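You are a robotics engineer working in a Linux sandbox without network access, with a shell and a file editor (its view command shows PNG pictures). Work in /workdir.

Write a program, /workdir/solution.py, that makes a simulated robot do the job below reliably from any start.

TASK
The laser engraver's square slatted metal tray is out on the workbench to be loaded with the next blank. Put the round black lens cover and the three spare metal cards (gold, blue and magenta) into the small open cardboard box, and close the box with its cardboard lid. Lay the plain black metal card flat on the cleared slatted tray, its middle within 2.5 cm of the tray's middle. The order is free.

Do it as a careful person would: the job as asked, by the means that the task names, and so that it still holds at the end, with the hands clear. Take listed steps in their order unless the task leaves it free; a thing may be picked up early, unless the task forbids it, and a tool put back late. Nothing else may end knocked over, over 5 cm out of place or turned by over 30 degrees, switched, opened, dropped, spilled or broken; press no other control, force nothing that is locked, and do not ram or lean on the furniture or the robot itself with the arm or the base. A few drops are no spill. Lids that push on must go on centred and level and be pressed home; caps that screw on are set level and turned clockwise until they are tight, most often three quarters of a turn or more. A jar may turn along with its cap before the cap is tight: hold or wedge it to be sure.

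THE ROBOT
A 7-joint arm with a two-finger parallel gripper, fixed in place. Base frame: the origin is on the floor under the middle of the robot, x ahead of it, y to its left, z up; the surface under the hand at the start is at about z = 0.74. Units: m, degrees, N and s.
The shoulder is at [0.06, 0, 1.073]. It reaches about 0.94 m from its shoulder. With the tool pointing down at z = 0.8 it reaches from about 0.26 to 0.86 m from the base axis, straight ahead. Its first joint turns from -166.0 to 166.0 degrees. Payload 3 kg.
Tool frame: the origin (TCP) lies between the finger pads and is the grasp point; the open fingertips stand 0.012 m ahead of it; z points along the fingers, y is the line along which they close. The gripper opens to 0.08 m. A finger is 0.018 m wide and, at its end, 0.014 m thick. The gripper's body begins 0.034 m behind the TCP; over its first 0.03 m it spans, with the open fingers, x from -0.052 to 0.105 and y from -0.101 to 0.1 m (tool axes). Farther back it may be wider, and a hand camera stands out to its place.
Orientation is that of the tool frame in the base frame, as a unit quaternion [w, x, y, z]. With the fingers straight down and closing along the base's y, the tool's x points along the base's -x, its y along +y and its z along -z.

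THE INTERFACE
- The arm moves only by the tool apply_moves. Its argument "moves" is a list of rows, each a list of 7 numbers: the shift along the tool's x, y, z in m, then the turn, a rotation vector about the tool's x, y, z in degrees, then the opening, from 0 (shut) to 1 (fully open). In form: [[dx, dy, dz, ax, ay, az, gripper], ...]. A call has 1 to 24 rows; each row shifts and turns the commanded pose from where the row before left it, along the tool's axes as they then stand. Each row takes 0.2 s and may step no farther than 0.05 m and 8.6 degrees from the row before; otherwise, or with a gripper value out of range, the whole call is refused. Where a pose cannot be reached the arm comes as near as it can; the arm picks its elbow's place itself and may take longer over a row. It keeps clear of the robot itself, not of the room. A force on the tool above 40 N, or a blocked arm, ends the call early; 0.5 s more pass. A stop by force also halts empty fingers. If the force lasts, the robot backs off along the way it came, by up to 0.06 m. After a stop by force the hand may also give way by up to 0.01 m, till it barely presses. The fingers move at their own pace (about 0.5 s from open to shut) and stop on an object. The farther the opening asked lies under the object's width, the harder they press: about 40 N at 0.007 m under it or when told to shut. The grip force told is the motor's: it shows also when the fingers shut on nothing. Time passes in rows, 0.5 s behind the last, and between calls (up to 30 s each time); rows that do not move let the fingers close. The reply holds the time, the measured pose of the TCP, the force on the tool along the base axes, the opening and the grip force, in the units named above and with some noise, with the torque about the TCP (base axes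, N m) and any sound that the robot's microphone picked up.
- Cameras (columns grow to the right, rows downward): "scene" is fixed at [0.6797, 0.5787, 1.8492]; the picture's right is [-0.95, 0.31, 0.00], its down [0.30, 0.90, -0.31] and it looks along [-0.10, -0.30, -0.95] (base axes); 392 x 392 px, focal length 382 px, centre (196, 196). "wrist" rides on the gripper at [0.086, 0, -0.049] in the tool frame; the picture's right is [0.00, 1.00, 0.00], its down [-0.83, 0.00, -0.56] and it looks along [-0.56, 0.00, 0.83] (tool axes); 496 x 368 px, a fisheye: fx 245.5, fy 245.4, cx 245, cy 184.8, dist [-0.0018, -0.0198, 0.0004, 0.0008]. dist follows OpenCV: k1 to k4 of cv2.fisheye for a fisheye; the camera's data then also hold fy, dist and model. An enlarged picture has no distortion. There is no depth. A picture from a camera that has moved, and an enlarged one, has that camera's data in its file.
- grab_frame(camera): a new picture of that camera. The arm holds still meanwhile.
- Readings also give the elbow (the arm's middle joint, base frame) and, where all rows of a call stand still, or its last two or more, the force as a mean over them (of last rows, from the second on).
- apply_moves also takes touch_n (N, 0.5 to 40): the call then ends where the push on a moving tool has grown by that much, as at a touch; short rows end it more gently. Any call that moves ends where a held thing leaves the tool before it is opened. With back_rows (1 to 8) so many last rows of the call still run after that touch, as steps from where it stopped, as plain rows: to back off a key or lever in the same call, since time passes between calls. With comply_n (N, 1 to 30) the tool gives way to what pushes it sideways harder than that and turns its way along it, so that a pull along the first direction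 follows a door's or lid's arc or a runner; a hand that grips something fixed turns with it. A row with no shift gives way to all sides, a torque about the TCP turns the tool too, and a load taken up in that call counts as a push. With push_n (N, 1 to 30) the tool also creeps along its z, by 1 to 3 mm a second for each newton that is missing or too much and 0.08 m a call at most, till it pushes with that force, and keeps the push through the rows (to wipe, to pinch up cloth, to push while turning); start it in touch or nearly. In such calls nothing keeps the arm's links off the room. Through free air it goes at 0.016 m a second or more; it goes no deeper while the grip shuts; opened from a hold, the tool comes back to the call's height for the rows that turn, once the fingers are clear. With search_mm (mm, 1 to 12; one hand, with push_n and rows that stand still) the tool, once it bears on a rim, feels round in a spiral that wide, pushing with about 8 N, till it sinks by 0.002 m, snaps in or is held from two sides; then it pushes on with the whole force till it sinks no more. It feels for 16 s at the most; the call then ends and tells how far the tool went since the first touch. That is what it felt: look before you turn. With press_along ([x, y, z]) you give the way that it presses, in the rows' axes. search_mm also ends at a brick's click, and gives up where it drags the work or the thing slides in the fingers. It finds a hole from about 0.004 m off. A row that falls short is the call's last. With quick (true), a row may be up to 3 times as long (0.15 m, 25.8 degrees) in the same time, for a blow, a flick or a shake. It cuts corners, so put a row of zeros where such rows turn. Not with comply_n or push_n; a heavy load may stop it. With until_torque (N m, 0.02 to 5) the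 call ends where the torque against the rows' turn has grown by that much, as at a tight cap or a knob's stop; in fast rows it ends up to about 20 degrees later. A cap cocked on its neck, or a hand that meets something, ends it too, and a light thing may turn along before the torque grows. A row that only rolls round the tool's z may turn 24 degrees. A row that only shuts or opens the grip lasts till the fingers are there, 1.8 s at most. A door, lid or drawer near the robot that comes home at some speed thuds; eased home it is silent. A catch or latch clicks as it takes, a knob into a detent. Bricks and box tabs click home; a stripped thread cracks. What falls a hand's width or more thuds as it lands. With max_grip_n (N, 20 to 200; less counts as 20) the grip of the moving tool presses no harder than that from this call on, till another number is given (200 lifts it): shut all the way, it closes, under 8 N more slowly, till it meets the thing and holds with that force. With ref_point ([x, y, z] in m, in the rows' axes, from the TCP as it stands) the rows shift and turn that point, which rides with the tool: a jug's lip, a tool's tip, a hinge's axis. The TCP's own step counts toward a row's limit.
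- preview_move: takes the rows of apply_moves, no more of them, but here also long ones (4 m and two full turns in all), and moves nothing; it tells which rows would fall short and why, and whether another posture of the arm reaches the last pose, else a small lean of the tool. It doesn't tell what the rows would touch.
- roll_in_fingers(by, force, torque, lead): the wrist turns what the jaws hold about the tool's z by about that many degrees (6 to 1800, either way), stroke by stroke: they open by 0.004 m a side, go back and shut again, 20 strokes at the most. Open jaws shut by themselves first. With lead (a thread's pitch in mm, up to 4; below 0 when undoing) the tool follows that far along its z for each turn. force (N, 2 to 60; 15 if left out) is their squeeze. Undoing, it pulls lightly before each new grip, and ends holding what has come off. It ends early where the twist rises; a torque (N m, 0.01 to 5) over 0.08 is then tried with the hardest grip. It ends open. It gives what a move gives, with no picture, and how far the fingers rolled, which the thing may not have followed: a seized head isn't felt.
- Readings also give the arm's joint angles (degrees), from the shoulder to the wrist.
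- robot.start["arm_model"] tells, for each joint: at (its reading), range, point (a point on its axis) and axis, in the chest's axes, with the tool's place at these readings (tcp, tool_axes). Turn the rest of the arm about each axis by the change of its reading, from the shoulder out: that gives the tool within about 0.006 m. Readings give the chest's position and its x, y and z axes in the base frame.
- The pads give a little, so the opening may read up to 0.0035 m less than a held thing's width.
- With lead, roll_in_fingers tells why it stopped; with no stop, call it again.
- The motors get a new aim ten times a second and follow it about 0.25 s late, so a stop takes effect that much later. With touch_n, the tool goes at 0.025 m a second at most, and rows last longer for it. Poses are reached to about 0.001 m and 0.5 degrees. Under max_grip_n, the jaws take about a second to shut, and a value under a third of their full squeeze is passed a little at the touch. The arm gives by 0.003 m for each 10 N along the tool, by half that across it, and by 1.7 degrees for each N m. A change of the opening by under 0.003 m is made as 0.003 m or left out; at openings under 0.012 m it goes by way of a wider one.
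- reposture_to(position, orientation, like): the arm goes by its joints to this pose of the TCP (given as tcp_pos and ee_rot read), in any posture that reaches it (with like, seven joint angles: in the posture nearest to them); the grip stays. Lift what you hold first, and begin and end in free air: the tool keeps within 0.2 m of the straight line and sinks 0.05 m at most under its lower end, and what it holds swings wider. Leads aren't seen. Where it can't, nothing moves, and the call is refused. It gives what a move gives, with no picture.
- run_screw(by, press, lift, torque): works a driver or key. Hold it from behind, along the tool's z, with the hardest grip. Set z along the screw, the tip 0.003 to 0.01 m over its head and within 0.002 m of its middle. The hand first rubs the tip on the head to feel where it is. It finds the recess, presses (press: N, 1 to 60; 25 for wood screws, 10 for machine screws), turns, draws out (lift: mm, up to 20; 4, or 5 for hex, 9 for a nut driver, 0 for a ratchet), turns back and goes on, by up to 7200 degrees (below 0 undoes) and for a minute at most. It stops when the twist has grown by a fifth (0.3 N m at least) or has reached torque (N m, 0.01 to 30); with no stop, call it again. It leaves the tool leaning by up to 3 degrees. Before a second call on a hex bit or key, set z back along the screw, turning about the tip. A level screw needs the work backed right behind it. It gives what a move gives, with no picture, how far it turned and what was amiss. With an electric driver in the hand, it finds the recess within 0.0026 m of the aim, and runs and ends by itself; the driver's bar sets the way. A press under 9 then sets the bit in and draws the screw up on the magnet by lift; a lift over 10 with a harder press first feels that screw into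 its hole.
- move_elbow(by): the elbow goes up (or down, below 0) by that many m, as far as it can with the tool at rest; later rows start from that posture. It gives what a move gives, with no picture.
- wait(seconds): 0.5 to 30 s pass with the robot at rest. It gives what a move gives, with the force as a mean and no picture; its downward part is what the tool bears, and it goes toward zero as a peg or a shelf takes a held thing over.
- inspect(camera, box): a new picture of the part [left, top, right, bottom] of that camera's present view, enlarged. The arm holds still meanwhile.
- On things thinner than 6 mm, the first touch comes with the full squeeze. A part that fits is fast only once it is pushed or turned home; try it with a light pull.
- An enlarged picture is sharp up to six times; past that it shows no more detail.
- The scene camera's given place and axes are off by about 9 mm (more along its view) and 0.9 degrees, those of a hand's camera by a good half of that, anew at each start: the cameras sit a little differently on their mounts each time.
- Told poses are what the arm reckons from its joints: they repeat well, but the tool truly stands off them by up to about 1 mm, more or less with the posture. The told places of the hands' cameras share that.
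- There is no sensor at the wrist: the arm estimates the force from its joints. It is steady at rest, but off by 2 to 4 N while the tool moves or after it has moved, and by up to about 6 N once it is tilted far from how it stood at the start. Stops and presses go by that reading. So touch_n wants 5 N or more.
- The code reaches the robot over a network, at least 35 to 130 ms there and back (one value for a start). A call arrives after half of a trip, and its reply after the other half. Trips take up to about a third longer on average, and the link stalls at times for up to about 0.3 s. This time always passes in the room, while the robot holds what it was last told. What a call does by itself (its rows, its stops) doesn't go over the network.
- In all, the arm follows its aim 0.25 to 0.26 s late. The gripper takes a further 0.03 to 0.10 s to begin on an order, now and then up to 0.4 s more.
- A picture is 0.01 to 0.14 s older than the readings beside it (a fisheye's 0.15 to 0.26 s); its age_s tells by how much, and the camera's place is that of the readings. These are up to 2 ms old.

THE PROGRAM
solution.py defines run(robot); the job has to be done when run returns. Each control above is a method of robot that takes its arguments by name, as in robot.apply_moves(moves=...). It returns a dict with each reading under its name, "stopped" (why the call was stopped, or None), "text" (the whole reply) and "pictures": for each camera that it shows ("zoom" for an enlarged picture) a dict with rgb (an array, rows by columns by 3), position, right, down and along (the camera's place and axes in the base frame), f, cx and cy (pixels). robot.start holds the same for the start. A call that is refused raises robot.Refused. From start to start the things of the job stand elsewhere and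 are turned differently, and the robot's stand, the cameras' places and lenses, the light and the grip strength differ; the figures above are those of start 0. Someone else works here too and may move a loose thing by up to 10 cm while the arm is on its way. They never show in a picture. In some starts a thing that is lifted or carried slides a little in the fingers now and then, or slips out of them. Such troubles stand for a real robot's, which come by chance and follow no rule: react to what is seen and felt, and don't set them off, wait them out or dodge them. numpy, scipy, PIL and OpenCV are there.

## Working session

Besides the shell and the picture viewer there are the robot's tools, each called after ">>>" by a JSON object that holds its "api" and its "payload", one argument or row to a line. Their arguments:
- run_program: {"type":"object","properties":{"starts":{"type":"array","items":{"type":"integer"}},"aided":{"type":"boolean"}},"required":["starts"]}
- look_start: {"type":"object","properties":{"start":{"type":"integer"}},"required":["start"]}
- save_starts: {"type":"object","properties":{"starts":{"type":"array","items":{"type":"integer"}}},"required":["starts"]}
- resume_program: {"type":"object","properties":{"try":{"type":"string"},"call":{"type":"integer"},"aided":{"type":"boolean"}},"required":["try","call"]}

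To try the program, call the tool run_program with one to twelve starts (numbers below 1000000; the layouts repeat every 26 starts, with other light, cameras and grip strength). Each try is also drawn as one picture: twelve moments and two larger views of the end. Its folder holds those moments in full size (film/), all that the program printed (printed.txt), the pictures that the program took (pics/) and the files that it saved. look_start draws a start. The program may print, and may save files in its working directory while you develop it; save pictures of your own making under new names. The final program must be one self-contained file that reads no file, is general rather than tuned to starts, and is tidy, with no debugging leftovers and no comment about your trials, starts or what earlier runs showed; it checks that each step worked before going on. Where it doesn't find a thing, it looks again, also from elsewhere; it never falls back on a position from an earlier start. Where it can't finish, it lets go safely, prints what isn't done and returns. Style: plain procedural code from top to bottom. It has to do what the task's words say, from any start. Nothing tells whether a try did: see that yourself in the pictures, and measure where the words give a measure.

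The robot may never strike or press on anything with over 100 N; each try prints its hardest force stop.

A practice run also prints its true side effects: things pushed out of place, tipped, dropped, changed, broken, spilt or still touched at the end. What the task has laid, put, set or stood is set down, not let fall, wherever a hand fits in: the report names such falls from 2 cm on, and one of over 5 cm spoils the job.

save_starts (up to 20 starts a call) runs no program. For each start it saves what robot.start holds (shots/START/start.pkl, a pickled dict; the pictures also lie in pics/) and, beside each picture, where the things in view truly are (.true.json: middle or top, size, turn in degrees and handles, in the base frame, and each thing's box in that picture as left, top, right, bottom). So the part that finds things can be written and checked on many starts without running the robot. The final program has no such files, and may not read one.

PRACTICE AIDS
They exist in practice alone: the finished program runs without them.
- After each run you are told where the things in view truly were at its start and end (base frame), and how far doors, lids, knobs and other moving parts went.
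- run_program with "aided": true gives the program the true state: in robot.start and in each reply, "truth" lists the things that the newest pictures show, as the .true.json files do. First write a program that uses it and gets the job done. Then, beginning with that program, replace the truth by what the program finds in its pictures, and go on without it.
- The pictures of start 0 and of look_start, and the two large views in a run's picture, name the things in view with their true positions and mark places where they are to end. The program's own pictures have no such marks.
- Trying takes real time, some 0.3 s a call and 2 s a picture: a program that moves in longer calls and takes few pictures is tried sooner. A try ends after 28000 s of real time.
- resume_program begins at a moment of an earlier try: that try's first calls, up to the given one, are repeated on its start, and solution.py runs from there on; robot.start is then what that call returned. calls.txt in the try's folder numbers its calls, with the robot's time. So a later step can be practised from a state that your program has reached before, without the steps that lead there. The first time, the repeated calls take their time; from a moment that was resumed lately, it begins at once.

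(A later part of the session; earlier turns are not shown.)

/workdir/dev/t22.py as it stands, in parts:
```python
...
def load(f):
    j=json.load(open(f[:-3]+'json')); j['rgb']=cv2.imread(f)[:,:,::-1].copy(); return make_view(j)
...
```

View /workdir/runs/039_start2007/film.png

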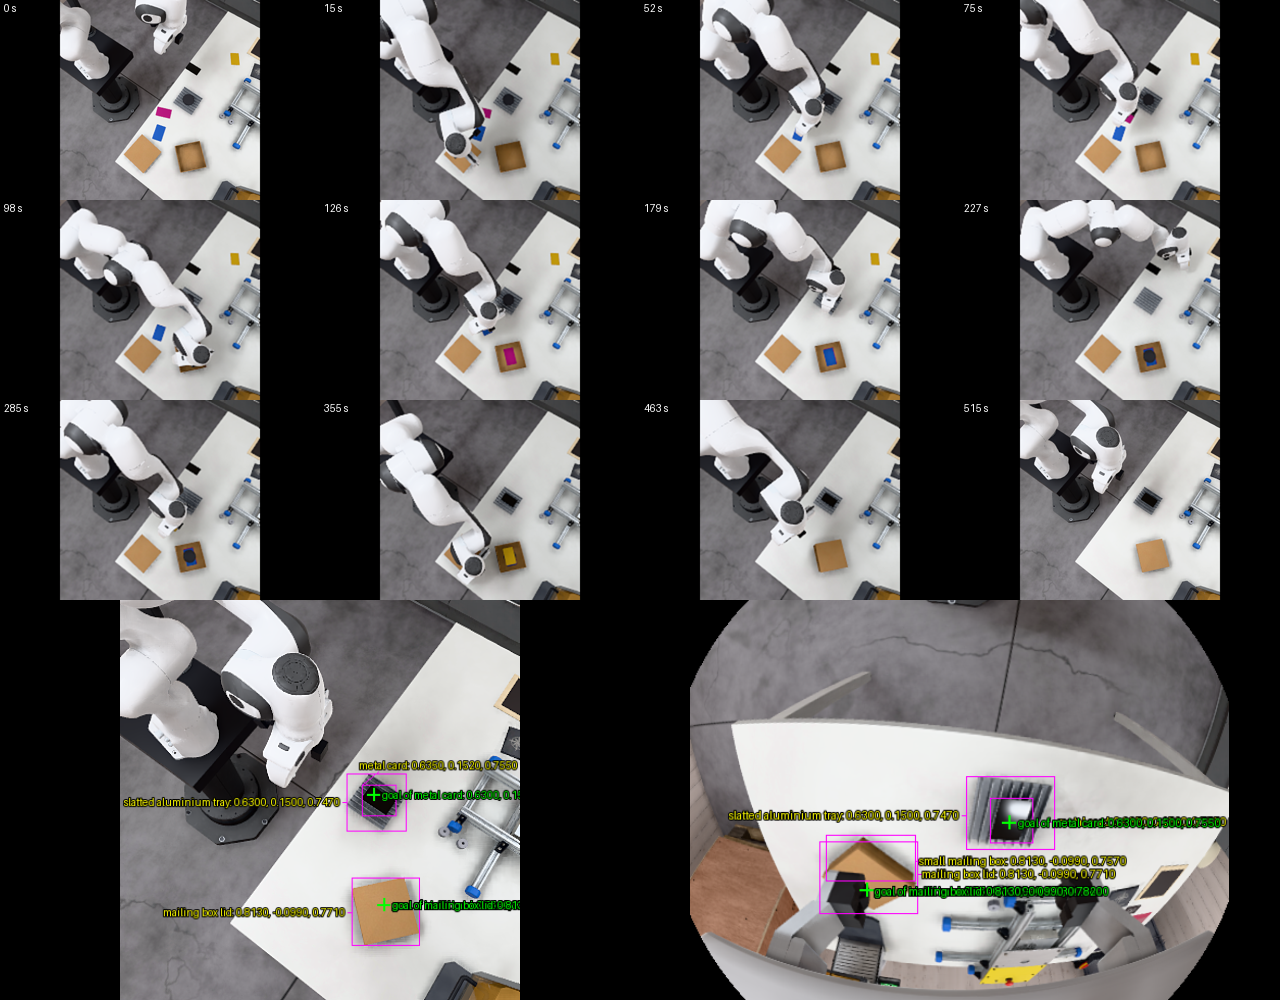

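>>> {"api": "run_program", "payload": {
  "starts": [2014,2015,2016,2017,2018,2019,2020,2021,2022,2023,2024,2025],
  "aided": false
}}

```text
start 2014: the program ran to its end; ended at 496 s after 317 calls; force stops 0; side effects: none; picture: runs/040_start2014/film.png
truly, at the start (base frame, m): black lens cover middle [0.63, 0.15, 0.759], turned -90.0 degrees; small mailing box middle [0.866, -0.083, 0.757], turned 83.0 degrees; metal card middle [0.552, 0.633, 0.74], turned 119.0 degrees; metal card middle [0.708, 0.029, 0.74], turned 122.0 degrees; metal card middle [0.59, -0.266, 0.74], turned -73.0 degrees; mailing box lid middle [0.633, -0.123, 0.748], turned 89.0 degrees; metal card middle [0.676, 0.349, 0.74], turned -90.0 degrees; slatted laser bed top [0.63, 0.15, 0.755], turned -89.0 degrees
truly, at the end (base frame, m): small mailing box middle [0.851, -0.088, 0.757], turned 83.0 degrees; mailing box lid middle [0.852, -0.087, 0.771], turned 83.0 degrees; metal card middle [0.625, 0.15, 0.755], turned -89.0 degrees; slatted laser bed top [0.63, 0.151, 0.755], turned -89.0 degrees; slatted aluminium tray middle [0.63, 0.151, 0.747], turned -90.0 degrees
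truly, parts that move: amber laser shield slides from 0 (shut) to 165 (open) mm: 165 at the start, 165 to 165 on the way, 165 at the end; laser stop button slides from 0 (shut) to 5 (open) mm: 0 at the start, 0 to 0 on the way, 0 at the end
Trying again: the arm stopped in row 5: the held thing left the tool; the commanded pose is now the measured one
Trying again: the arm stopped in row 9: the held thing left the tool; the commanded pose is now the measured one
Trying again: the arm stopped in row 3: the held thing left the tool; the commanded pose is now the measured one
Trying again: the arm stopped in row 5: the held thing left the tool; the commanded pose is now the measured one
Trying again: the arm stopped in row 6: the held thing left the tool; the commanded pose is now the measured one
Done.

start 2015: the program ran to its end; ended at 465 s after 305 calls; force stops 0; side effects: none; picture: runs/040_start2015/film.png
truly, at the start (base frame, m): black lens cover middle [0.339, 0.552, 0.759], turned -45.0 degrees; small mailing box middle [0.649, 0.525, 0.757], turned 101.0 degrees; metal card middle [0.275, 0.74, 0.74], turned -177.0 degrees; metal card middle [0.401, 0.351, 0.74], turned -123.0 degrees; metal card middle [0.708, 0.349, 0.74], turned -145.0 degrees; mailing box lid middle [0.621, 0.246, 0.748], turned 44.0 degrees; metal card middle [0.193, 0.603, 0.74], turned -45.0 degrees; slatted laser bed top [0.339, 0.552, 0.755], turned -44.0 degrees; slatted aluminium tray middle [0.339, 0.552, 0.747], turned -45.0 degrees
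truly, at the end (base frame, m): small mailing box middle [0.645, 0.527, 0.757], turned 101.0 degrees; mailing box lid middle [0.645, 0.528, 0.771], turned 101.0 degrees; metal card middle [0.336, 0.551, 0.755], turned -44.0 degrees; slatted laser bed top [0.339, 0.552, 0.755], turned -44.0 degrees; slatted aluminium tray middle [0.339, 0.552, 0.747], turned -45.0 degrees
truly, parts that move: amber laser shield slides from 0 (shut) to 165 (open) mm: 165 at the start, 165 to 165 on the way, 165 at the end; laser stop button slides from 0 (shut) to 5 (open) mm: 0 at the start, 0 to 0 on the way, 0 at the end
Trying again: the arm stopped in row 12: the held thing left the tool; the commanded pose is now the measured one
Trying again: the lid has slid in the fingers
Done.

start 2016: the program ran to its end; ended at 483 s after 314 calls; force stops 2, the hardest at 40 N; side effects: none; picture: runs/040_start2016/film.png
truly, at the start (base frame, m): black lens cover middle [0.339, 0.552, 0.759], turned -45.0 degrees; small mailing box middle [0.63, 0.557, 0.757], turned 24.0 degrees; metal card middle [0.038, 0.851, 0.74], turned 101.0 degrees; metal card middle [0.468, 0.413, 0.74], turned 42.0 degrees; metal card middle [0.54, 0.28, 0.74], turned 121.0 degrees; mailing box lid middle [0.715, 0.279, 0.748], turned -49.0 degrees; metal card middle [0.203, 0.704, 0.74], turned -45.0 degrees; slatted laser bed top [0.339, 0.552, 0.755], turned -44.0 degrees
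truly, at the end (base frame, m): small mailing box middle [0.624, 0.566, 0.757], turned 24.0 degrees; mailing box lid middle [0.623, 0.566, 0.771], turned 24.0 degrees; metal card middle [0.334, 0.55, 0.755], turned -44.0 degrees; slatted laser bed top [0.339, 0.552, 0.755], turned -44.0 degrees; slatted aluminium tray middle [0.339, 0.552, 0.747], turned -45.0 degrees
truly, parts that move: amber laser shield slides from 0 (shut) to 165 (open) mm: 165 at the start, 165 to 165 on the way, 165 at the end; laser stop button slides from 0 (shut) to 5 (open) mm: 0 at the start, 0 to 0 on the way, 0 at the end; material dial turns from -50 (shut) to 50 (open) degrees: -50 at the start, -50 to -50 on the way, -50 at the end
Trying again: the arm stopped in row 5: the held thing left the tool; the commanded pose is now the measured one
Trying again: the arm stopped in row 5: the held thing left the tool; the commanded pose is now the measured one
Trying again: the arm stopped in row 5: the held thing left the tool; the commanded pose is now the measured one
Done.

start 2017: the program ran to its end; ended at 406 s after 253 calls; force stops 0; side effects: none; picture: runs/040_start2017/film.png
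truly, at the start (base frame, m): black lens cover middle [0.269, 0.481, 0.759], turned -45.0 degrees; small mailing box middle [0.541, 0.452, 0.757], turned -128.0 degrees; metal card middle [0.118, 0.815, 0.74], turned -95.0 degrees; metal card middle [0.32, 0.308, 0.74], turned -136.0 degrees; metal card middle [0.476, 0.25, 0.74], turned 146.0 degrees; mailing box lid middle [0.661, 0.256, 0.748], turned -62.0 degrees; metal card middle [0.098, 0.525, 0.74], turned -45.0 degrees; slatted laser bed top [0.269, 0.481, 0.755], turned -44.0 degrees; slatted aluminium tray middle [0.269, 0.481, 0.747], turned -45.0 degrees; grey spacer middle [0.391, 0.651, 0.748], turned -45.0 degrees
truly, at the end (base frame, m): small mailing box middle [0.552, 0.456, 0.757], turned -128.0 degrees; mailing box lid middle [0.552, 0.456, 0.771], turned -38.0 degrees; metal card middle [0.27, 0.478, 0.755], turned -46.0 degrees; slatted laser bed top [0.269, 0.481, 0.755], turned -44.0 degrees; slatted aluminium tray middle [0.269, 0.481, 0.747], turned -45.0 degrees
truly, parts that move: amber laser shield slides from 0 (shut) to 165 (open) mm: 165 at the start, 165 to 165 on the way, 165 at the end; laser stop button slides from 0 (shut) to 5 (open) mm: 0 at the start, 0 to 0 on the way, 0 at the end
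Done.

start 2018: the program ran to its end; ended at 457 s after 304 calls; force stops 0; side effects: none; picture: runs/040_start2018/film.png
truly, at the start (base frame, m): black lens cover middle [0.375, 0.587, 0.759], turned -45.0 degrees; small mailing box middle [0.679, 0.58, 0.757], turned -68.0 degrees; metal card middle [0.131, 0.706, 0.74], turned 25.0 degrees; metal card middle [0.475, 0.385, 0.74], turned 121.0 degrees; metal card middle [0.569, 0.335, 0.74], turned -40.0 degrees; mailing box lid middle [0.742, 0.389, 0.748], turned -45.0 degrees; metal card middle [0.295, 0.83, 0.74], turned -45.0 degrees; slatted laser bed top [0.375, 0.587, 0.755], turned -44.0 degrees
truly, at the end (base frame, m): small mailing box middle [0.669, 0.585, 0.757], turned -68.0 degrees; mailing box lid middle [0.67, 0.586, 0.771], turned 22.0 degrees; metal card middle [0.374, 0.58, 0.755], turned -46.0 degrees; slatted laser bed top [0.375, 0.587, 0.755], turned -44.0 degrees; slatted aluminium tray middle [0.375, 0.587, 0.747], turned -45.0 degrees
truly, parts that move: amber laser shield slides from 0 (shut) to 165 (open) mm: 165 at the start, 165 to 165 on the way, 165 at the end; laser stop button slides from 0 (shut) to 5 (open) mm: 0 at the start, 0 to 0 on the way, 0 at the end
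Done.

start 2019: the program ran to its end; ended at 399 s after 262 calls; force stops 1, the hardest at 40 N; side effects: none; picture: runs/040_start2019/film.png
truly, at the start (base frame, m): black lens cover middle [0.41, 0.552, 0.759], turned -45.0 degrees; small mailing box middle [0.803, 0.389, 0.757], turned 39.0 degrees; metal card middle [0.063, 0.776, 0.74], turned 123.0 degrees; metal card middle [0.465, 0.451, 0.74], turned -35.0 degrees; metal card middle [0.6, 0.323, 0.74], turned 108.0 degrees; mailing box lid middle [0.68, 0.203, 0.748], turned 139.0 degrees; metal card middle [0.33, 0.629, 0.74], turned -45.0 degrees; slatted laser bed top [0.41, 0.552, 0.755], turned -44.0 degrees
truly, at the end (base frame, m): small mailing box middle [0.807, 0.386, 0.757], turned 39.0 degrees; mailing box lid middle [0.808, 0.386, 0.771], turned 129.0 degrees; metal card middle [0.409, 0.548, 0.755], turned -44.0 degrees; slatted laser bed top [0.411, 0.552, 0.755], turned -44.0 degrees; slatted aluminium tray middle [0.411, 0.552, 0.747], turned -45.0 degrees
truly, parts that move: amber laser shield slides from 0 (shut) to 165 (open) mm: 165 at the start, 165 to 165 on the way, 165 at the end
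Done.

start 2020: the program ran to its end; ended at 427 s after 280 calls; force stops 1, the hardest at 40 N; side effects: none; picture: runs/040_start2020/film.png
truly, at the start (base frame, m): black lens cover middle [0.304, 0.516, 0.759], turned -45.0 degrees; small mailing box middle [0.641, 0.561, 0.757], turned 114.0 degrees; metal card middle [0.234, 0.757, 0.74], turned 19.0 degrees; metal card middle [0.545, 0.407, 0.74], turned -44.0 degrees; metal card middle [0.419, 0.456, 0.74], turned -151.0 degrees; mailing box lid middle [0.67, 0.245, 0.748], turned -128.0 degrees; metal card middle [0.066, 0.654, 0.74], turned -45.0 degrees; slatted laser bed top [0.304, 0.516, 0.755], turned -44.0 degrees; slatted aluminium tray middle [0.304, 0.516, 0.747], turned -45.0 degrees
truly, at the end (base frame, m): small mailing box middle [0.623, 0.563, 0.757], turned 113.0 degrees; mailing box lid middle [0.623, 0.563, 0.771], turned -67.0 degrees; metal card middle [0.304, 0.512, 0.755], turned -46.0 degrees; slatted laser bed top [0.303, 0.517, 0.755], turned -44.0 degrees; slatted aluminium tray middle [0.303, 0.517, 0.747], turned -45.0 degrees
truly, parts that move: amber laser shield slides from 0 (shut) to 165 (open) mm: 165 at the start, 165 to 165 on the way, 165 at the end; laser stop button slides from 0 (shut) to 5 (open) mm: 0 at the start, 0 to 0 on the way, 0 at the end; material dial turns from -50 (shut) to 50 (open) degrees: -50 at the start, -50 to -50 on the way, -50 at the end
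Trying again: the arm stopped in row 3: the held thing left the tool; the commanded pose is now the measured one
Done.

start 2021: the program ran to its end; ended at 386 s after 253 calls; force stops 2, the hardest at 40 N; side effects: none; picture: runs/040_start2021/film.png
truly, at the start (base frame, m): black lens cover middle [0.304, 0.516, 0.759], turned -45.0 degrees; small mailing box middle [0.635, 0.584, 0.757], turned -114.0 degrees; metal card middle [0.147, 0.656, 0.74], turned 55.0 degrees; metal card middle [0.409, 0.449, 0.74], turned -132.0 degrees; metal card middle [0.551, 0.161, 0.74], turned 151.0 degrees; mailing box lid middle [0.704, 0.313, 0.748], turned -49.0 degrees; metal card middle [0.211, 0.615, 0.74], turned -45.0 degrees; slatted laser bed top [0.304, 0.516, 0.755], turned -44.0 degrees; slatted aluminium tray middle [0.304, 0.516, 0.747], turned -45.0 degrees; grey spacer middle [0.427, 0.687, 0.748], turned -45.0 degrees
truly, at the end (base frame, m): small mailing box middle [0.639, 0.578, 0.757], turned -114.0 degrees; mailing box lid middle [0.64, 0.579, 0.771], turned -24.0 degrees; metal card middle [0.301, 0.513, 0.755], turned -46.0 degrees; slatted laser bed top [0.304, 0.516, 0.755], turned -44.0 degrees; slatted aluminium tray middle [0.304, 0.516, 0.747], turned -45.0 degrees
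truly, parts that move: amber laser shield slides from 0 (shut) to 165 (open) mm: 165 at the start, 165 to 165 on the way, 165 at the end; material dial turns from -50 (shut) to 50 (open) degrees: -50 at the start, -50 to -50 on the way, -50 at the end; start button slides from 0 (shut) to 3 (open) mm: -0 at the start, -0 to -0 on the way, -0 at the end; outline button slides from 0 (shut) to 3 (open) mm: -0 at the start, -0 to -0 on the way, -0 at the end; laser stop button slides from 0 (shut) to 5 (open) mm: 0 at the start, 0 to 0 on the way, 0 at the end
Done.

start 2022: the program ran to its end; ended at 407 s after 257 calls; force stops 0; side effects: none; picture: runs/040_start2022/film.png
truly, at the start (base frame, m): black lens cover middle [0.304, 0.587, 0.759], turned -45.0 degrees; small mailing box middle [0.664, 0.555, 0.757], turned -140.0 degrees; metal card middle [0.238, 0.702, 0.74], turned 70.0 degrees; metal card middle [0.424, 0.423, 0.74], turned -141.0 degrees; metal card middle [0.467, 0.354, 0.74], turned -45.0 degrees; mailing box lid middle [0.612, 0.341, 0.748], turned -40.0 degrees; metal card middle [0.306, 0.76, 0.74], turned -45.0 degrees; slatted laser bed top [0.304, 0.587, 0.755], turned -44.0 degrees; slatted aluminium tray middle [0.304, 0.587, 0.747], turned -45.0 degrees
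truly, at the end (base frame, m): small mailing box middle [0.667, 0.552, 0.757], turned -140.0 degrees; mailing box lid middle [0.667, 0.553, 0.771], turned -50.0 degrees; metal card middle [0.3, 0.585, 0.755], turned -46.0 degrees; slatted laser bed top [0.304, 0.587, 0.755], turned -44.0 degrees; slatted aluminium tray middle [0.304, 0.587, 0.747], turned -45.0 degrees
truly, parts that move: amber laser shield slides from 0 (shut) to 165 (open) mm: 165 at the start, 165 to 165 on the way, 165 at the end; laser stop button slides from 0 (shut) to 5 (open) mm: 0 at the start, 0 to 0 on the way, 0 at the end
Done.

start 2023: the program ran to its end; ended at 357 s after 223 calls; force stops 0; side effects: none; picture: runs/040_start2023/film.png
truly, at the start (base frame, m): black lens cover middle [0.339, 0.339, 0.759], turned -45.0 degrees; small mailing box middle [0.646, 0.346, 0.757], turned 157.0 degrees; metal card middle [0.152, 0.716, 0.74], turned 169.0 degrees; metal card middle [0.439, 0.192, 0.74], turned -16.0 degrees; metal card middle [0.502, 0.106, 0.74], turned -45.0 degrees; mailing box lid middle [0.629, 0.055, 0.748], turned -163.0 degrees; metal card middle [0.157, 0.382, 0.74], turned -45.0 degrees; slatted laser bed top [0.339, 0.339, 0.755], turned -44.0 degrees; slatted aluminium tray middle [0.339, 0.339, 0.747], turned -45.0 degrees; grey spacer middle [0.462, 0.51, 0.748], turned -45.0 degrees; grey spacer middle [0.504, 0.552, 0.748], turned -45.0 degrees
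truly, at the end (base frame, m): small mailing box middle [0.644, 0.349, 0.757], turned 157.0 degrees; mailing box lid middle [0.644, 0.349, 0.771], turned 157.0 degrees; metal card middle [0.344, 0.33, 0.755], turned -46.0 degrees; slatted laser bed top [0.343, 0.336, 0.755], turned -44.0 degrees; slatted aluminium tray middle [0.343, 0.336, 0.747], turned -45.0 degrees; grey spacer middle [0.462, 0.51, 0.748], turned -45.0 degrees; grey spacer middle [0.504, 0.552, 0.748], turned -45.0 degrees
truly, parts that move: amber laser shield slides from 0 (shut) to 165 (open) mm: 165 at the start, 165 to 165 on the way, 165 at the end; laser stop button slides from 0 (shut) to 5 (open) mm: 0 at the start, 0 to 0 on the way, 0 at the end
Done.

start 2024: the program ran to its end; ended at 387 s after 265 calls; force stops 0; side effects: mailer was pushed out of place; picture: runs/040_start2024/film.png
truly, at the start (base frame, m): black lens cover middle [0.304, 0.516, 0.759], turned -45.0 degrees; small mailing box middle [0.561, 0.512, 0.757], turned -150.0 degrees; metal card middle [0.179, 0.785, 0.74], turned 146.0 degrees; metal card middle [0.395, 0.405, 0.74], turned -72.0 degrees; metal card middle [0.474, 0.367, 0.74], turned -30.0 degrees; mailing box lid middle [0.601, 0.228, 0.748], turned 103.0 degrees; metal card middle [0.187, 0.596, 0.74], turned -45.0 degrees; slatted laser bed top [0.304, 0.516, 0.755], turned -44.0 degrees; slatted aluminium tray middle [0.304, 0.516, 0.747], turned -45.0 degrees
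truly, at the end (base frame, m): small mailing box middle [0.613, 0.533, 0.757], turned -149.0 degrees; mailing box lid middle [0.613, 0.533, 0.771], turned 121.0 degrees; metal card middle [0.3, 0.514, 0.755], turned -46.0 degrees; slatted laser bed top [0.302, 0.518, 0.755], turned -45.0 degrees; slatted aluminium tray middle [0.302, 0.518, 0.747], turned -45.0 degrees
truly, parts that move: amber laser shield slides from 0 (shut) to 165 (open) mm: 165 at the start, 165 to 165 on the way, 165 at the end; laser stop button slides from 0 (shut) to 5 (open) mm: 0 at the start, 0 to 0 on the way, 0 at the end
Trying again: the arm stopped in row 3: the held thing left the tool; the commanded pose is now the measured one
Trying again: the arm stopped in row 3: the held thing left the tool; the commanded pose is now the measured one
Trying again: the box is not where it was
Trying again: the arm stopped in row 10: the held thing left the tool; the commanded pose is now the measured one
Done.

start 2025: the program ran to its end; ended at 375 s after 245 calls; force stops 0; side effects: none; picture: runs/040_start2025/film.png
truly, at the start (base frame, m): black lens cover middle [0.375, 0.516, 0.759], turned -45.0 degrees; small mailing box middle [0.653, 0.512, 0.757], turned 119.0 degrees; metal card middle [0.074, 0.742, 0.74], turned -67.0 degrees; metal card middle [0.591, 0.236, 0.74], turned 47.0 degrees; metal card middle [0.512, 0.316, 0.74], turned -60.0 degrees; mailing box lid middle [0.701, 0.297, 0.748], turned 42.0 degrees; metal card middle [0.297, 0.635, 0.74], turned -45.0 degrees; slatted laser bed top [0.375, 0.516, 0.755], turned -44.0 degrees; slatted aluminium tray middle [0.375, 0.516, 0.747], turned -45.0 degrees
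truly, at the end (base frame, m): small mailing box middle [0.664, 0.514, 0.757], turned 119.0 degrees; mailing box lid middle [0.665, 0.513, 0.771], turned 29.0 degrees; metal card middle [0.373, 0.513, 0.755], turned -46.0 degrees; slatted laser bed top [0.375, 0.516, 0.755], turned -44.0 degrees; slatted aluminium tray middle [0.375, 0.516, 0.747], turned -45.0 degrees
truly, parts that move: amber laser shield slides from 0 (shut) to 165 (open) mm: 165 at the start, 165 to 165 on the way, 165 at the end; laser stop button slides from 0 (shut) to 5 (open) mm: 0 at the start, 0 to 0 on the way, 0 at the end
Done.
```

View /workdir/runs/040_start2024/film.png

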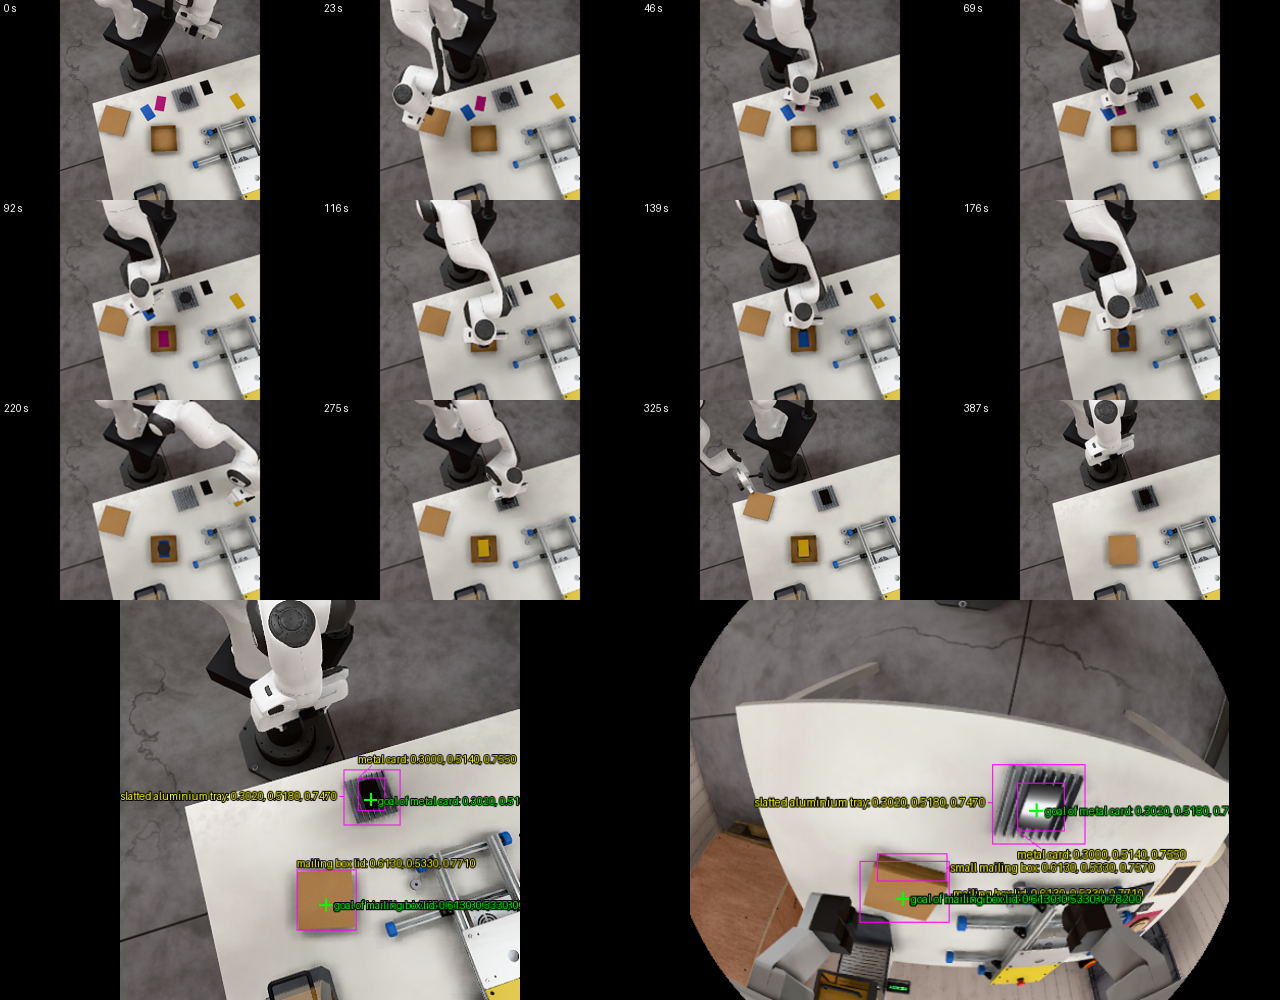

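```bash
cd /workdir && ls runs/040_start2024 runs/040_start2024/pics | head -120; sed -n 20,170p runs/040_start2024/calls.txt | cut -c1-170
```

```text
runs/040_start2024:
calls.txt
film
film.png
pics
printed.txt
solution.py

runs/040_start2024/pics:
000_scene.json
000_scene.png
000_wrist.json
000_wrist.png
002_wrist.json
002_wrist.png
003_scene.json
003_scene.png
005_wrist.json
005_wrist.png
007_wrist.json
007_wrist.png
008_scene.json
008_scene.png
011_wrist.json
011_wrist.png
013_wrist.json
013_wrist.png
015_wrist.json
015_wrist.png
018_wrist.json
018_wrist.png
020_wrist.json
020_wrist.png
023_wrist.json
023_wrist.png
025_wrist.json
025_wrist.png
028_wrist.json
028_wrist.png
046_wrist.json
046_wrist.png
049_wrist.json
049_wrist.png
064_wrist.json
064_wrist.png
075_wrist.json
075_wrist.png
077_wrist.json
077_wrist.png
079_wrist.json
079_wrist.png
094_wrist.json
094_wrist.png
105_wrist.json
105_wrist.png
107_wrist.json
107_wrist.png
109_wrist.json
109_wrist.png
112_wrist.json
112_wrist.png
124_wrist.json
124_wrist.png
126_wrist.json
126_wrist.png
137_wrist.json
137_wrist.png
139_wrist.json
139_wrist.png
142_wrist.json
142_wrist.png
157_wrist.json
157_wrist.png
159_wrist.json
159_wrist.png
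173_wrist.json
173_wrist.png
182_wrist.json
182_wrist.png
184_wrist.json
184_wrist.png
186_wrist.json
186_wrist.png
200_wrist.json
200_wrist.png
210_wrist.json
210_wrist.png
212_wrist.json
212_wrist.png
214_wrist.json
214_wrist.png
216_wrist.json
216_wrist.png
218_wrist.json
218_wrist.png
238_wrist.json
238_wrist.png
240_wrist.json
240_wrist.png
242_wrist.json
242_wrist.png
245_wrist.json
245_wrist.png
247_wrist.json
247_wrist.png
259_wrist.json
259_wrist.png
267_scene.json
267_scene.png
271_wrist.json
271_wrist.png
272_scene.json
272_scene.png
20 29.6 s grab_frame
21 32.2 s apply_moves
22 32.3 s grab_frame
23 34.9 s apply_moves
24 34.9 s grab_frame
25 37.1 s apply_moves
26 38.0 s apply_moves
27 41.0 s apply_moves
28 42.8 s apply_moves
29 44.1 s apply_moves
30 44.9 s apply_moves
31 46.2 s apply_moves
32 47.4 s apply_moves
33 49.5 s apply_moves
34 50.7 s apply_moves
35 51.5 s apply_moves
36 52.6 s apply_moves
37 53.9 s apply_moves
38 55.5 s apply_moves
39 55.5 s grab_frame
40 57.9 s apply_moves
41 57.9 s grab_frame
42 59.5 s apply_moves
43 60.5 s apply_moves
44 63.4 s apply_moves
45 65.3 s apply_moves
46 66.6 s apply_moves
47 67.4 s apply_moves
48 68.9 s apply_moves
49 70.0 s apply_moves
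50 71.2 s apply_moves
51 72.7 s apply_moves
52 74.3 s apply_moves
53 74.3 s grab_frame
54 75.5 s apply_moves
55 77.9 s apply_moves
56 79.8 s apply_moves
57 80.5 s apply_moves
58 81.9 s apply_moves
59 83.2 s apply_moves
60 84.0 s apply_moves
61 85.5 s apply_moves
62 85.5 s grab_frame
63 87.3 s apply_moves
64 87.4 s grab_frame
65 89.8 s apply_moves
66 89.8 s grab_frame
67 91.7 s apply_moves
68 92.6 s apply_moves
69 95.5 s apply_moves
70 97.3 s apply_moves
71 98.7 s apply_moves
72 99.4 s apply_moves
73 100.9 s apply_moves
74 102.1 s apply_moves
75 103.4 s apply_moves
76 105.1 s apply_moves
77 106.6 s apply_moves
78 106.6 s grab_frame
79 107.8 s apply_moves
80 110.2 s apply_moves
81 112.1 s apply_moves
82 112.8 s apply_moves
83 114.2 s apply_moves
84 115.5 s apply_moves
85 116.4 s apply_moves
86 117.9 s apply_moves
87 118.0 s grab_frame
88 119.6 s apply_moves
89 119.6 s grab_frame
90 122.1 s apply_moves
91 122.2 s grab_frame
92 123.6 s apply_moves
93 123.7 s grab_frame
94 125.1 s apply_moves
95 125.8 s apply_moves
96 128.7 s apply_moves
97 130.7 s apply_moves
98 132.6 s apply_moves
99 133.8 s apply_moves
100 135.9 s apply_moves
101 137.4 s apply_moves
102 138.8 s apply_moves
103 138.8 s grab_frame
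104 140.0 s apply_moves
105 140.1 s grab_frame
106 141.2 s apply_moves
107 143.6 s apply_moves
108 145.2 s apply_moves
109 146.5 s apply_moves
110 147.2 s apply_moves
111 148.6 s apply_moves
112 149.7 s apply_moves
113 150.4 s apply_moves
114 152.0 s apply_moves
115 152.0 s grab_frame
116 153.5 s apply_moves
117 153.5 s grab_frame
118 157.1 s apply_moves
119 157.1 s grab_frame
120 159.2 s apply_moves
121 160.2 s apply_moves
122 163.2 s apply_moves
123 165.2 s apply_moves
124 166.7 s apply_moves
125 167.4 s apply_moves
126 168.8 s apply_moves
127 169.8 s apply_moves
128 170.5 s apply_moves
129 171.9 s apply_moves
130 173.2 s apply_moves
131 176.4 s apply_moves
132 176.4 s grab_frame
133 179.9 s apply_moves
134 179.9 s grab_frame
135 181.8 s apply_moves
136 182.8 s apply_moves
137 185.7 s apply_moves
138 187.8 s apply_moves
139 189.1 s apply_moves
140 189.9 s apply_moves
141 191.2 s apply_moves
142 192.3 s apply_moves
143 194.9 s apply_moves
144 197.4 s apply_moves
145 199.0 s apply_moves
146 199.0 s grab_frame
147 200.0 s apply_moves
148 202.5 s apply_moves
149 205.2 s apply_moves
150 206.0 s apply_moves
151 207.3 s apply_moves
152 208.6 s apply_moves
153 211.8 s apply_moves
154 211.8 s grab_frame
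155 213.5 s apply_moves
156 213.5 s grab_frame
157 217.2 s apply_moves
158 217.2 s grab_frame
159 219.1 s apply_moves
160 220.2 s apply_moves
161 223.1 s apply_moves
162 225.1 s apply_moves
163 226.4 s apply_moves
164 227.1 s apply_moves
165 228.7 s apply_moves
166 229.8 s apply_moves
167 232.4 s apply_moves
168 235.0 s apply_moves
169 236.5 s apply_moves
170 236.6 s grab_frame
```

```bash
cd /workdir && python3 -c "
from PIL import Image, ImageDraw
import json
d='runs/040_start2024/pics/'
ns=['107','124','126','137','139','159']
im=Image.new('RGB',(496*3,368*2))
for i,n in enumerate(ns):
    p=Image.open(d+n+'_wrist.png').convert('RGB'); ImageDraw.Draw(p).text((5,5),n,fill=(255,0,0)); im.paste(p,(496*(i%3),368*(i//3)))
    print(n,json.load(open(d+n+'_wrist.json'))['position'])
im.save('/tmp/a.png')
"; cat dev/debug.py; cat runs/040_start2024/printed.txt
```

```text
107 [0.4562, 0.4041, 0.9894]
124 [0.4221, 0.4296, 0.844]
126 [0.4541, 0.4486, 0.8445]
137 [0.4575, 0.4034, 0.9888]
139 [0.4562, 0.4038, 0.9889]
159 [0.1456, 0.6218, 0.9893]


import functools, pickle, traceback
LOG = open('log.txt', 'w')
DEPTH = [0]
def fmt(x):
    if isinstance(x, dict): return 'V'
    if isinstance(x, np.ndarray): return 'R' if x.ndim > 1 or len(x) > 6 else '(' + ','.join('%.0f' % (1000 * v) for v in x) + ')'
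    if isinstance(x, (tuple, list)): return '[' + ' '.join(fmt(v) for v in x) + ']'
    if isinstance(x, (float, np.floating)): return '%.4g' % x
    return str(x)[:60]
def log(*a):
    print('%5.1f' % S['reply']['clock'], ' ' * DEPTH[0], *a, file=LOG, flush=True)
def traced(name, pre=False):
    f = globals()[name]
    @functools.wraps(f)
    def g(*a, **k):
        if pre: log(name, fmt(a))
        DEPTH[0] += 1
        try: r = f(*a, **k)
        except Exception as e:
            DEPTH[0] -= 1; log(name, 'RAISED', repr(e)[:150]); raise
        DEPTH[0] -= 1
        if not pre: log(name, fmt(a), '->', fmt(r))
        return r
    globals()[name] = g
for n in ('stow', 'lay_black_card', 'close_box', 'drag', 'shove', 'pinch_lid', 'hook_lid', 'draw_lid', 'free_hand', 'survey', 'release_lid', 'pick', 'put_lid_back', 'unroll_wrist'): traced(n, True)
for n in ('feel_down', 'fit_standing', 'plan_grasp', 'bench_edge', 'lid_height', 'plan_lid', 'clear_rim', 'plan_push', 'lid_has_slid', 'reposture'): traced(n)
_move, _grab, _confirm, _spot = move, grab, confirm, spot
def move(*a, **k):
    r = _move(*a, **k)
    if r and 'as much as was asked' not in r: log('STOP', r[:170], fmt(measured()[0]))
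    if 'out of reach' in S['reply']['text']: log('SHORT', [l[48:190] for l in S['reply']['text'].split('\n') if 'out of reach' in l], np.round(S['reply']['joint angles']), fmt(measured()[0]))
    if k.get('rest') == 3: log('grip', S['reply']['width'], S['reply']['finger_force'])
    return r
def spot(name, views, centre, span, cell, *a):
    r = _spot(name, views, centre, span, cell, *a)
    if cell < .003: log('spot', name, fmt(r[0]), '%.2f' % r[1][0])
    return r
_fit_block = fit_block
def fit_block(views, size, pose_of, start, *a, **k):
    r = _fit_block(views, size, pose_of, start, *a, **k)
    if not np.any(start): log('INHAND', np.round(r[0] * (1000, 1000, 1), 1), '%.2f' % r[1], fmt(pose_of(start)[0]))
    return r
_hold_lid_at = hold_lid_at
def hold_lid_at(*a, **k):
    try: _hold_lid_at(*a, **k)
    finally: log('WIDTH %.1f' % (1000 * (S['reply']['width'] - S['pinched'])))
SHOTS = []
def grab(camera='wrist'):
    r = S['robot'].grab_frame(camera=camera)
    S['truth'] = r.get('truth')
    SHOTS.append(dict(cam=r['pictures'][camera], truth=S['truth'], clock=S['reply']['clock'], aim=S['aim'], tool=measured(), mount=S['mount'].copy(), held=S.get('held'), grip=S.get('grip'), seen=dict(S['seen']), edge=S.get('edge'), ahead=S.get('ahead'), q=S['reply']['joint angles'], elbow=S['reply']['elbow']))
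    return make_view(r['pictures'][camera])
def confirm(name, guess):
    r = _confirm(name, guess)
    if r is None: log('confirm FAILED', name, fmt(guess))
    elif S.get('truth'):
        p, y = S['seen'][name]
        key = {'box': 'small', 'lid': 'box lid', 'tray': 'aluminium tray', 'cover': 'cover'}.get(name, 'metal card')
        T = [t for t in S['truth'] if key in t['name']]
        if T:
            t = min(T, key=lambda t: distance(t['centre'], p)); log('ERR', name, fmt((p - t['centre'])[:2]), '%.1f' % nearest(y - t['yaw'], 0, 90))
    return r
def tell(tag):
    r = S['robot'].grab_frame(camera='scene')
    if 'truth' in r: log('TRUE', tag, [(t['centre'], t['yaw'], t['tilt']) for t in r['truth'] if 'mailing' in t['name']])
def telling(name):
    f = globals()[name]
    def g(*a, **k):
        if 'truth' in S['robot'].start: tell('before ' + name)
        r = f(*a, **k)
        if 'truth' in S['robot'].start: tell('after ' + name); grab()
        return r
    globals()[name] = g
for n in ('pinch_lid', 'release_lid', 'draw_lid'): telling(n)
_run = run
def run(robot):
    try: _run(robot)
    finally:
        log('mount', fmt(S['mount']))
        pickle.dump(SHOTS, open('shots.pkl', 'wb'))
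Trying again: the arm stopped in row 3: the held thing left the tool; the commanded pose is now the measured one
Trying again: the arm stopped in row 3: the held thing left the tool; the commanded pose is now the measured one
Trying again: the box is not where it was
Trying again: the arm stopped in row 10: the held thing left the tool; the commanded pose is now the measured one
Done.
```

View /tmp/a.png

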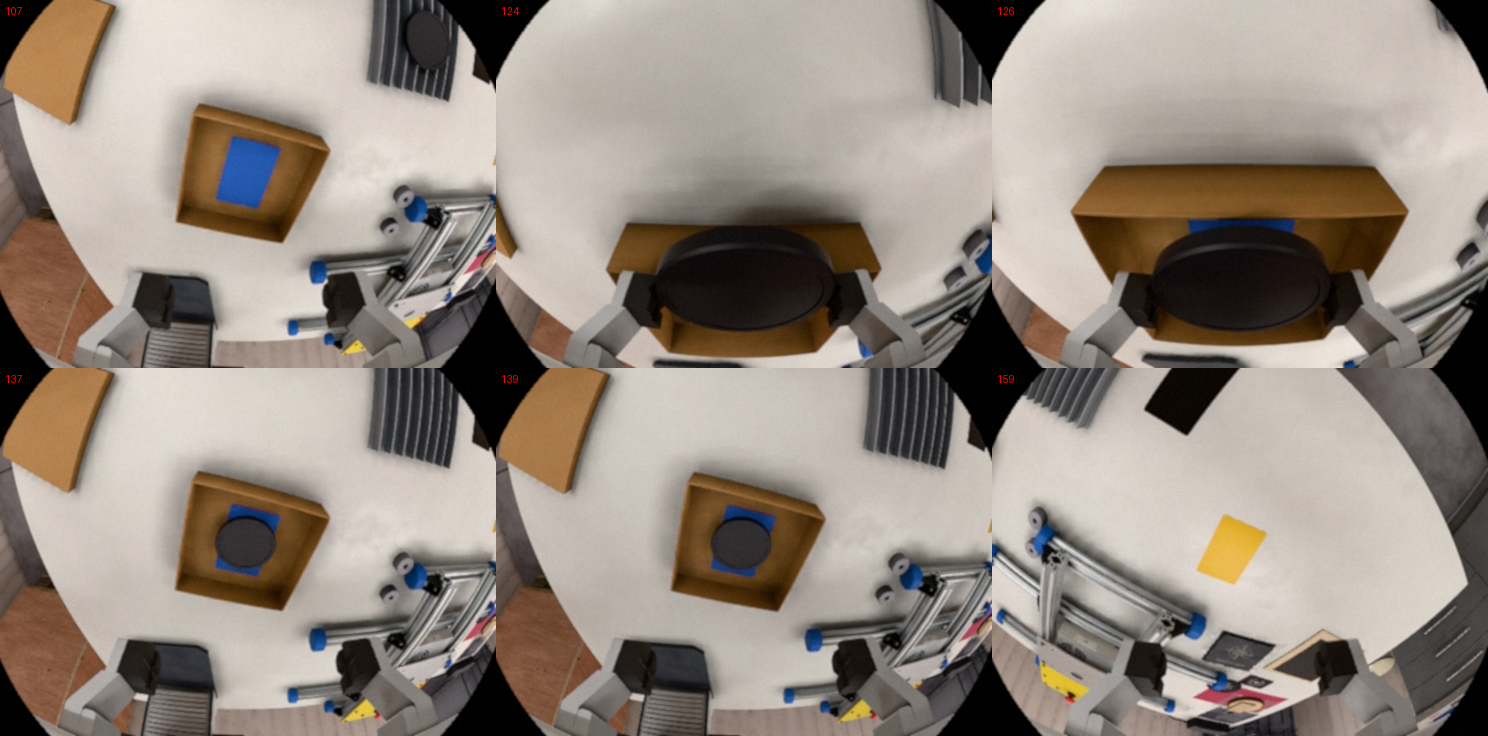

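```bash
cd /workdir && python3 -c "
from PIL import Image, ImageDraw
import json
d='runs/040_start2024/pics/'
ns=['157','173','182','184','186','200']
im=Image.new('RGB',(496*3,368*2))
for i,n in enumerate(ns):
    p=Image.open(d+n+'_wrist.png').convert('RGB'); ImageDraw.Draw(p).text((5,5),n,fill=(255,0,0)); im.paste(p,(496*(i%3),368*(i//3)))
    print(n,json.load(open(d+n+'_wrist.json'))['position'])
im.save('/tmp/a.png')
"
```

```text
157 [0.4581, 0.4044, 0.9888]
173 [0.4367, 0.4376, 0.8422]
182 [0.457, 0.4044, 0.9903]
184 [0.4998, 0.4332, 0.9883]
186 [0.1462, 0.622, 0.9904]
200 [0.4992, 0.4725, 0.8435]
```

View /tmp/a.png

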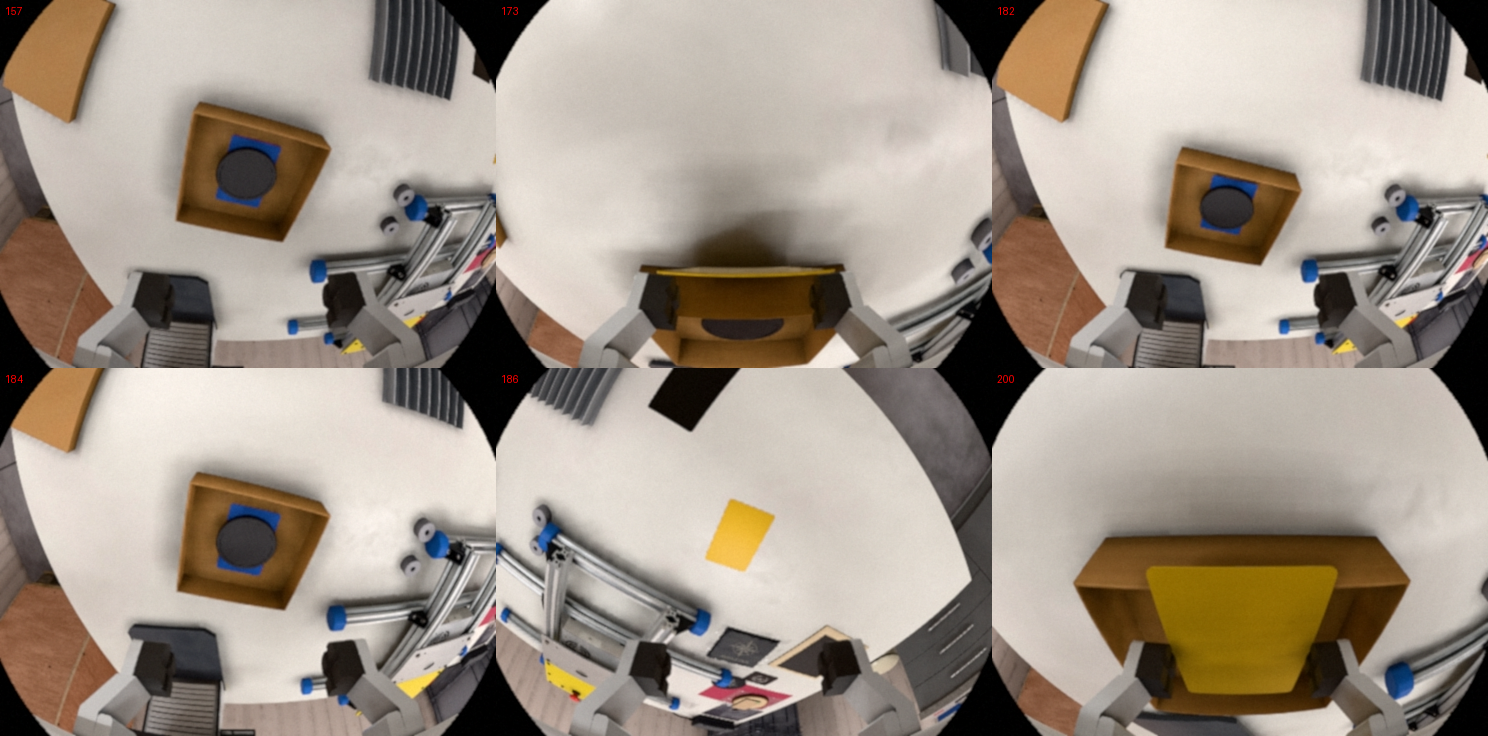

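```bash
cd /workdir && cat dev/data.py | head -40; ls runs | sed 's/_start.*//' | uniq -c | tail -15; cat > dev/t30.py <<'EOF'
import sys,glob,pickle,numpy as np
rows=[]
for d in sorted(glob.glob('runs/03[0-8]_*')):
    try: shots=pickle.load(open(d+'/shots.pkl','rb'))
    except Exception: continue
    for s in shots:
        h=s.get('held')
        if h and h!='lid' and s['truth']:
            p,R=s['tool']
            T=[t for t in s['truth'] if ('cover' if h=='cover' else 'metal card') in t['name']]
            if not T: continue
            t=min(T,key=lambda t:np.linalg.norm(np.array(t['centre'])-p))
            off=(np.array(t['centre'])-p)@R
            rows.append((d,s['clock'],h,t.get('tilt'),np.round(off*1000,1),round(np.degrees(np.arccos(-R[2,2])),1)))
print(len(rows))
for h in ('cover','card'):
    t=np.array([r[3] or 0 for r in rows if h in r[2] and r[5]<3]); print(h,len(t),np.percentile(t,[50,80,90,95,99,100]))
for r in rows:
    if abs((r[3] or 0)-r[5])>6: print(*r)
EOF
python3 dev/t30.py
```

```text
import pickle,glob,numpy as np,cv2,sys,json
sys.path.insert(0,'/workdir/dev')
import geo
def lib(*names):
    src=''.join(open(f).read() for f in sorted(glob.glob('/workdir/src/*.py')))
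    G={}; exec(compile(src,'sol','exec'),G); G['S'].update(mount=np.zeros(6),seen={}); return G
def things(s):
    d,T=geo.load(s%26)
    g=lambda n:[t for t in T if t['name']==n]
    cov=g('black lens cover')[0]; ta=cov['yaw']+90; ey=np.array([-np.sin(np.radians(ta)),np.cos(np.radians(ta)),0])
    out={'cover':cov,'tray':cov,'box':g('small mailing box')[0],'lid':g('mailing box lid')[0]}
    c=d['pictures']['scene']
    for t in g('metal card'):
        u,v=geo.project(c,np.array(t['centre'])).astype(int); 
        if np.dot(t['centre'],ey)>np.dot(cov['centre'],ey): k='black card' if abs((t['yaw']-cov['yaw']+90)%180-90)<1.5 else 'gold card'
        else: k=None
        if k is None:
            best=None
            for c in d['pictures'].values():
                u,v=geo.project(c,np.array(t['centre'])).astype(int)
                p=c['rgb'][max(v-5,0):v+6,max(u-5,0):u+6].reshape(-1,3).astype(float)
                if len(p):
                    q=p[np.argmax(np.ptp(p,axis=1))]
                    if best is None or np.ptp(q)>np.ptp(best): best=q
            k='blue card' if best[2]>best[0] else 'magenta card'
        out[k]=t
    return {k:(np.array(t['centre'])*[1,1,0],t['yaw']+90) for k,t in out.items()},ta
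def sets():
    for f in sorted(glob.glob('/workdir/runs/01[89]_start*/data.pkl')):
        s=int(f.split('start')[1].split('/')[0]); yield s,pickle.load(open(f,'rb')),*things(s)
def tile(ims,n,name='/tmp/a.png'):
    ims=[np.clip(i*(220 if i.dtype!=np.uint8 else 1),0,255).astype(np.uint8) for i in ims]
    ims=[cv2.cvtColor(i,cv2.COLOR_GRAY2RGB) if i.ndim==2 else i for i in ims]
    ims+=[np.zeros_like(ims[0])]*(-len(ims)%n)
    cv2.imwrite(name,np.vstack([np.hstack(ims[i:i+n]) for i in range(0,len(ims),n)])[:,:,::-1])
      4 026
     10 027
     12 028
      5 029
      5 030
      5 031
     12 032
     12 033
     12 034
      1 035
     12 036
     12 037
     12 038
     12 039
     12 040
462
cover 146 [1. 1. 1. 1. 1. 1.]
card 307 [ 1.  1.  1.  1.  2. 38.]
runs/036_start1073 113.6 blue card 38 [-6.3 -0.3 23.1] 0.6/workdir/dev/t30.py:14: RuntimeWarning: invalid value encountered in arccos
  rows.append((d,s['clock'],h,t.get('tilt'),np.round(off*1000,1),round(np.degrees(np.arccos(-R[2,2])),1)))
```

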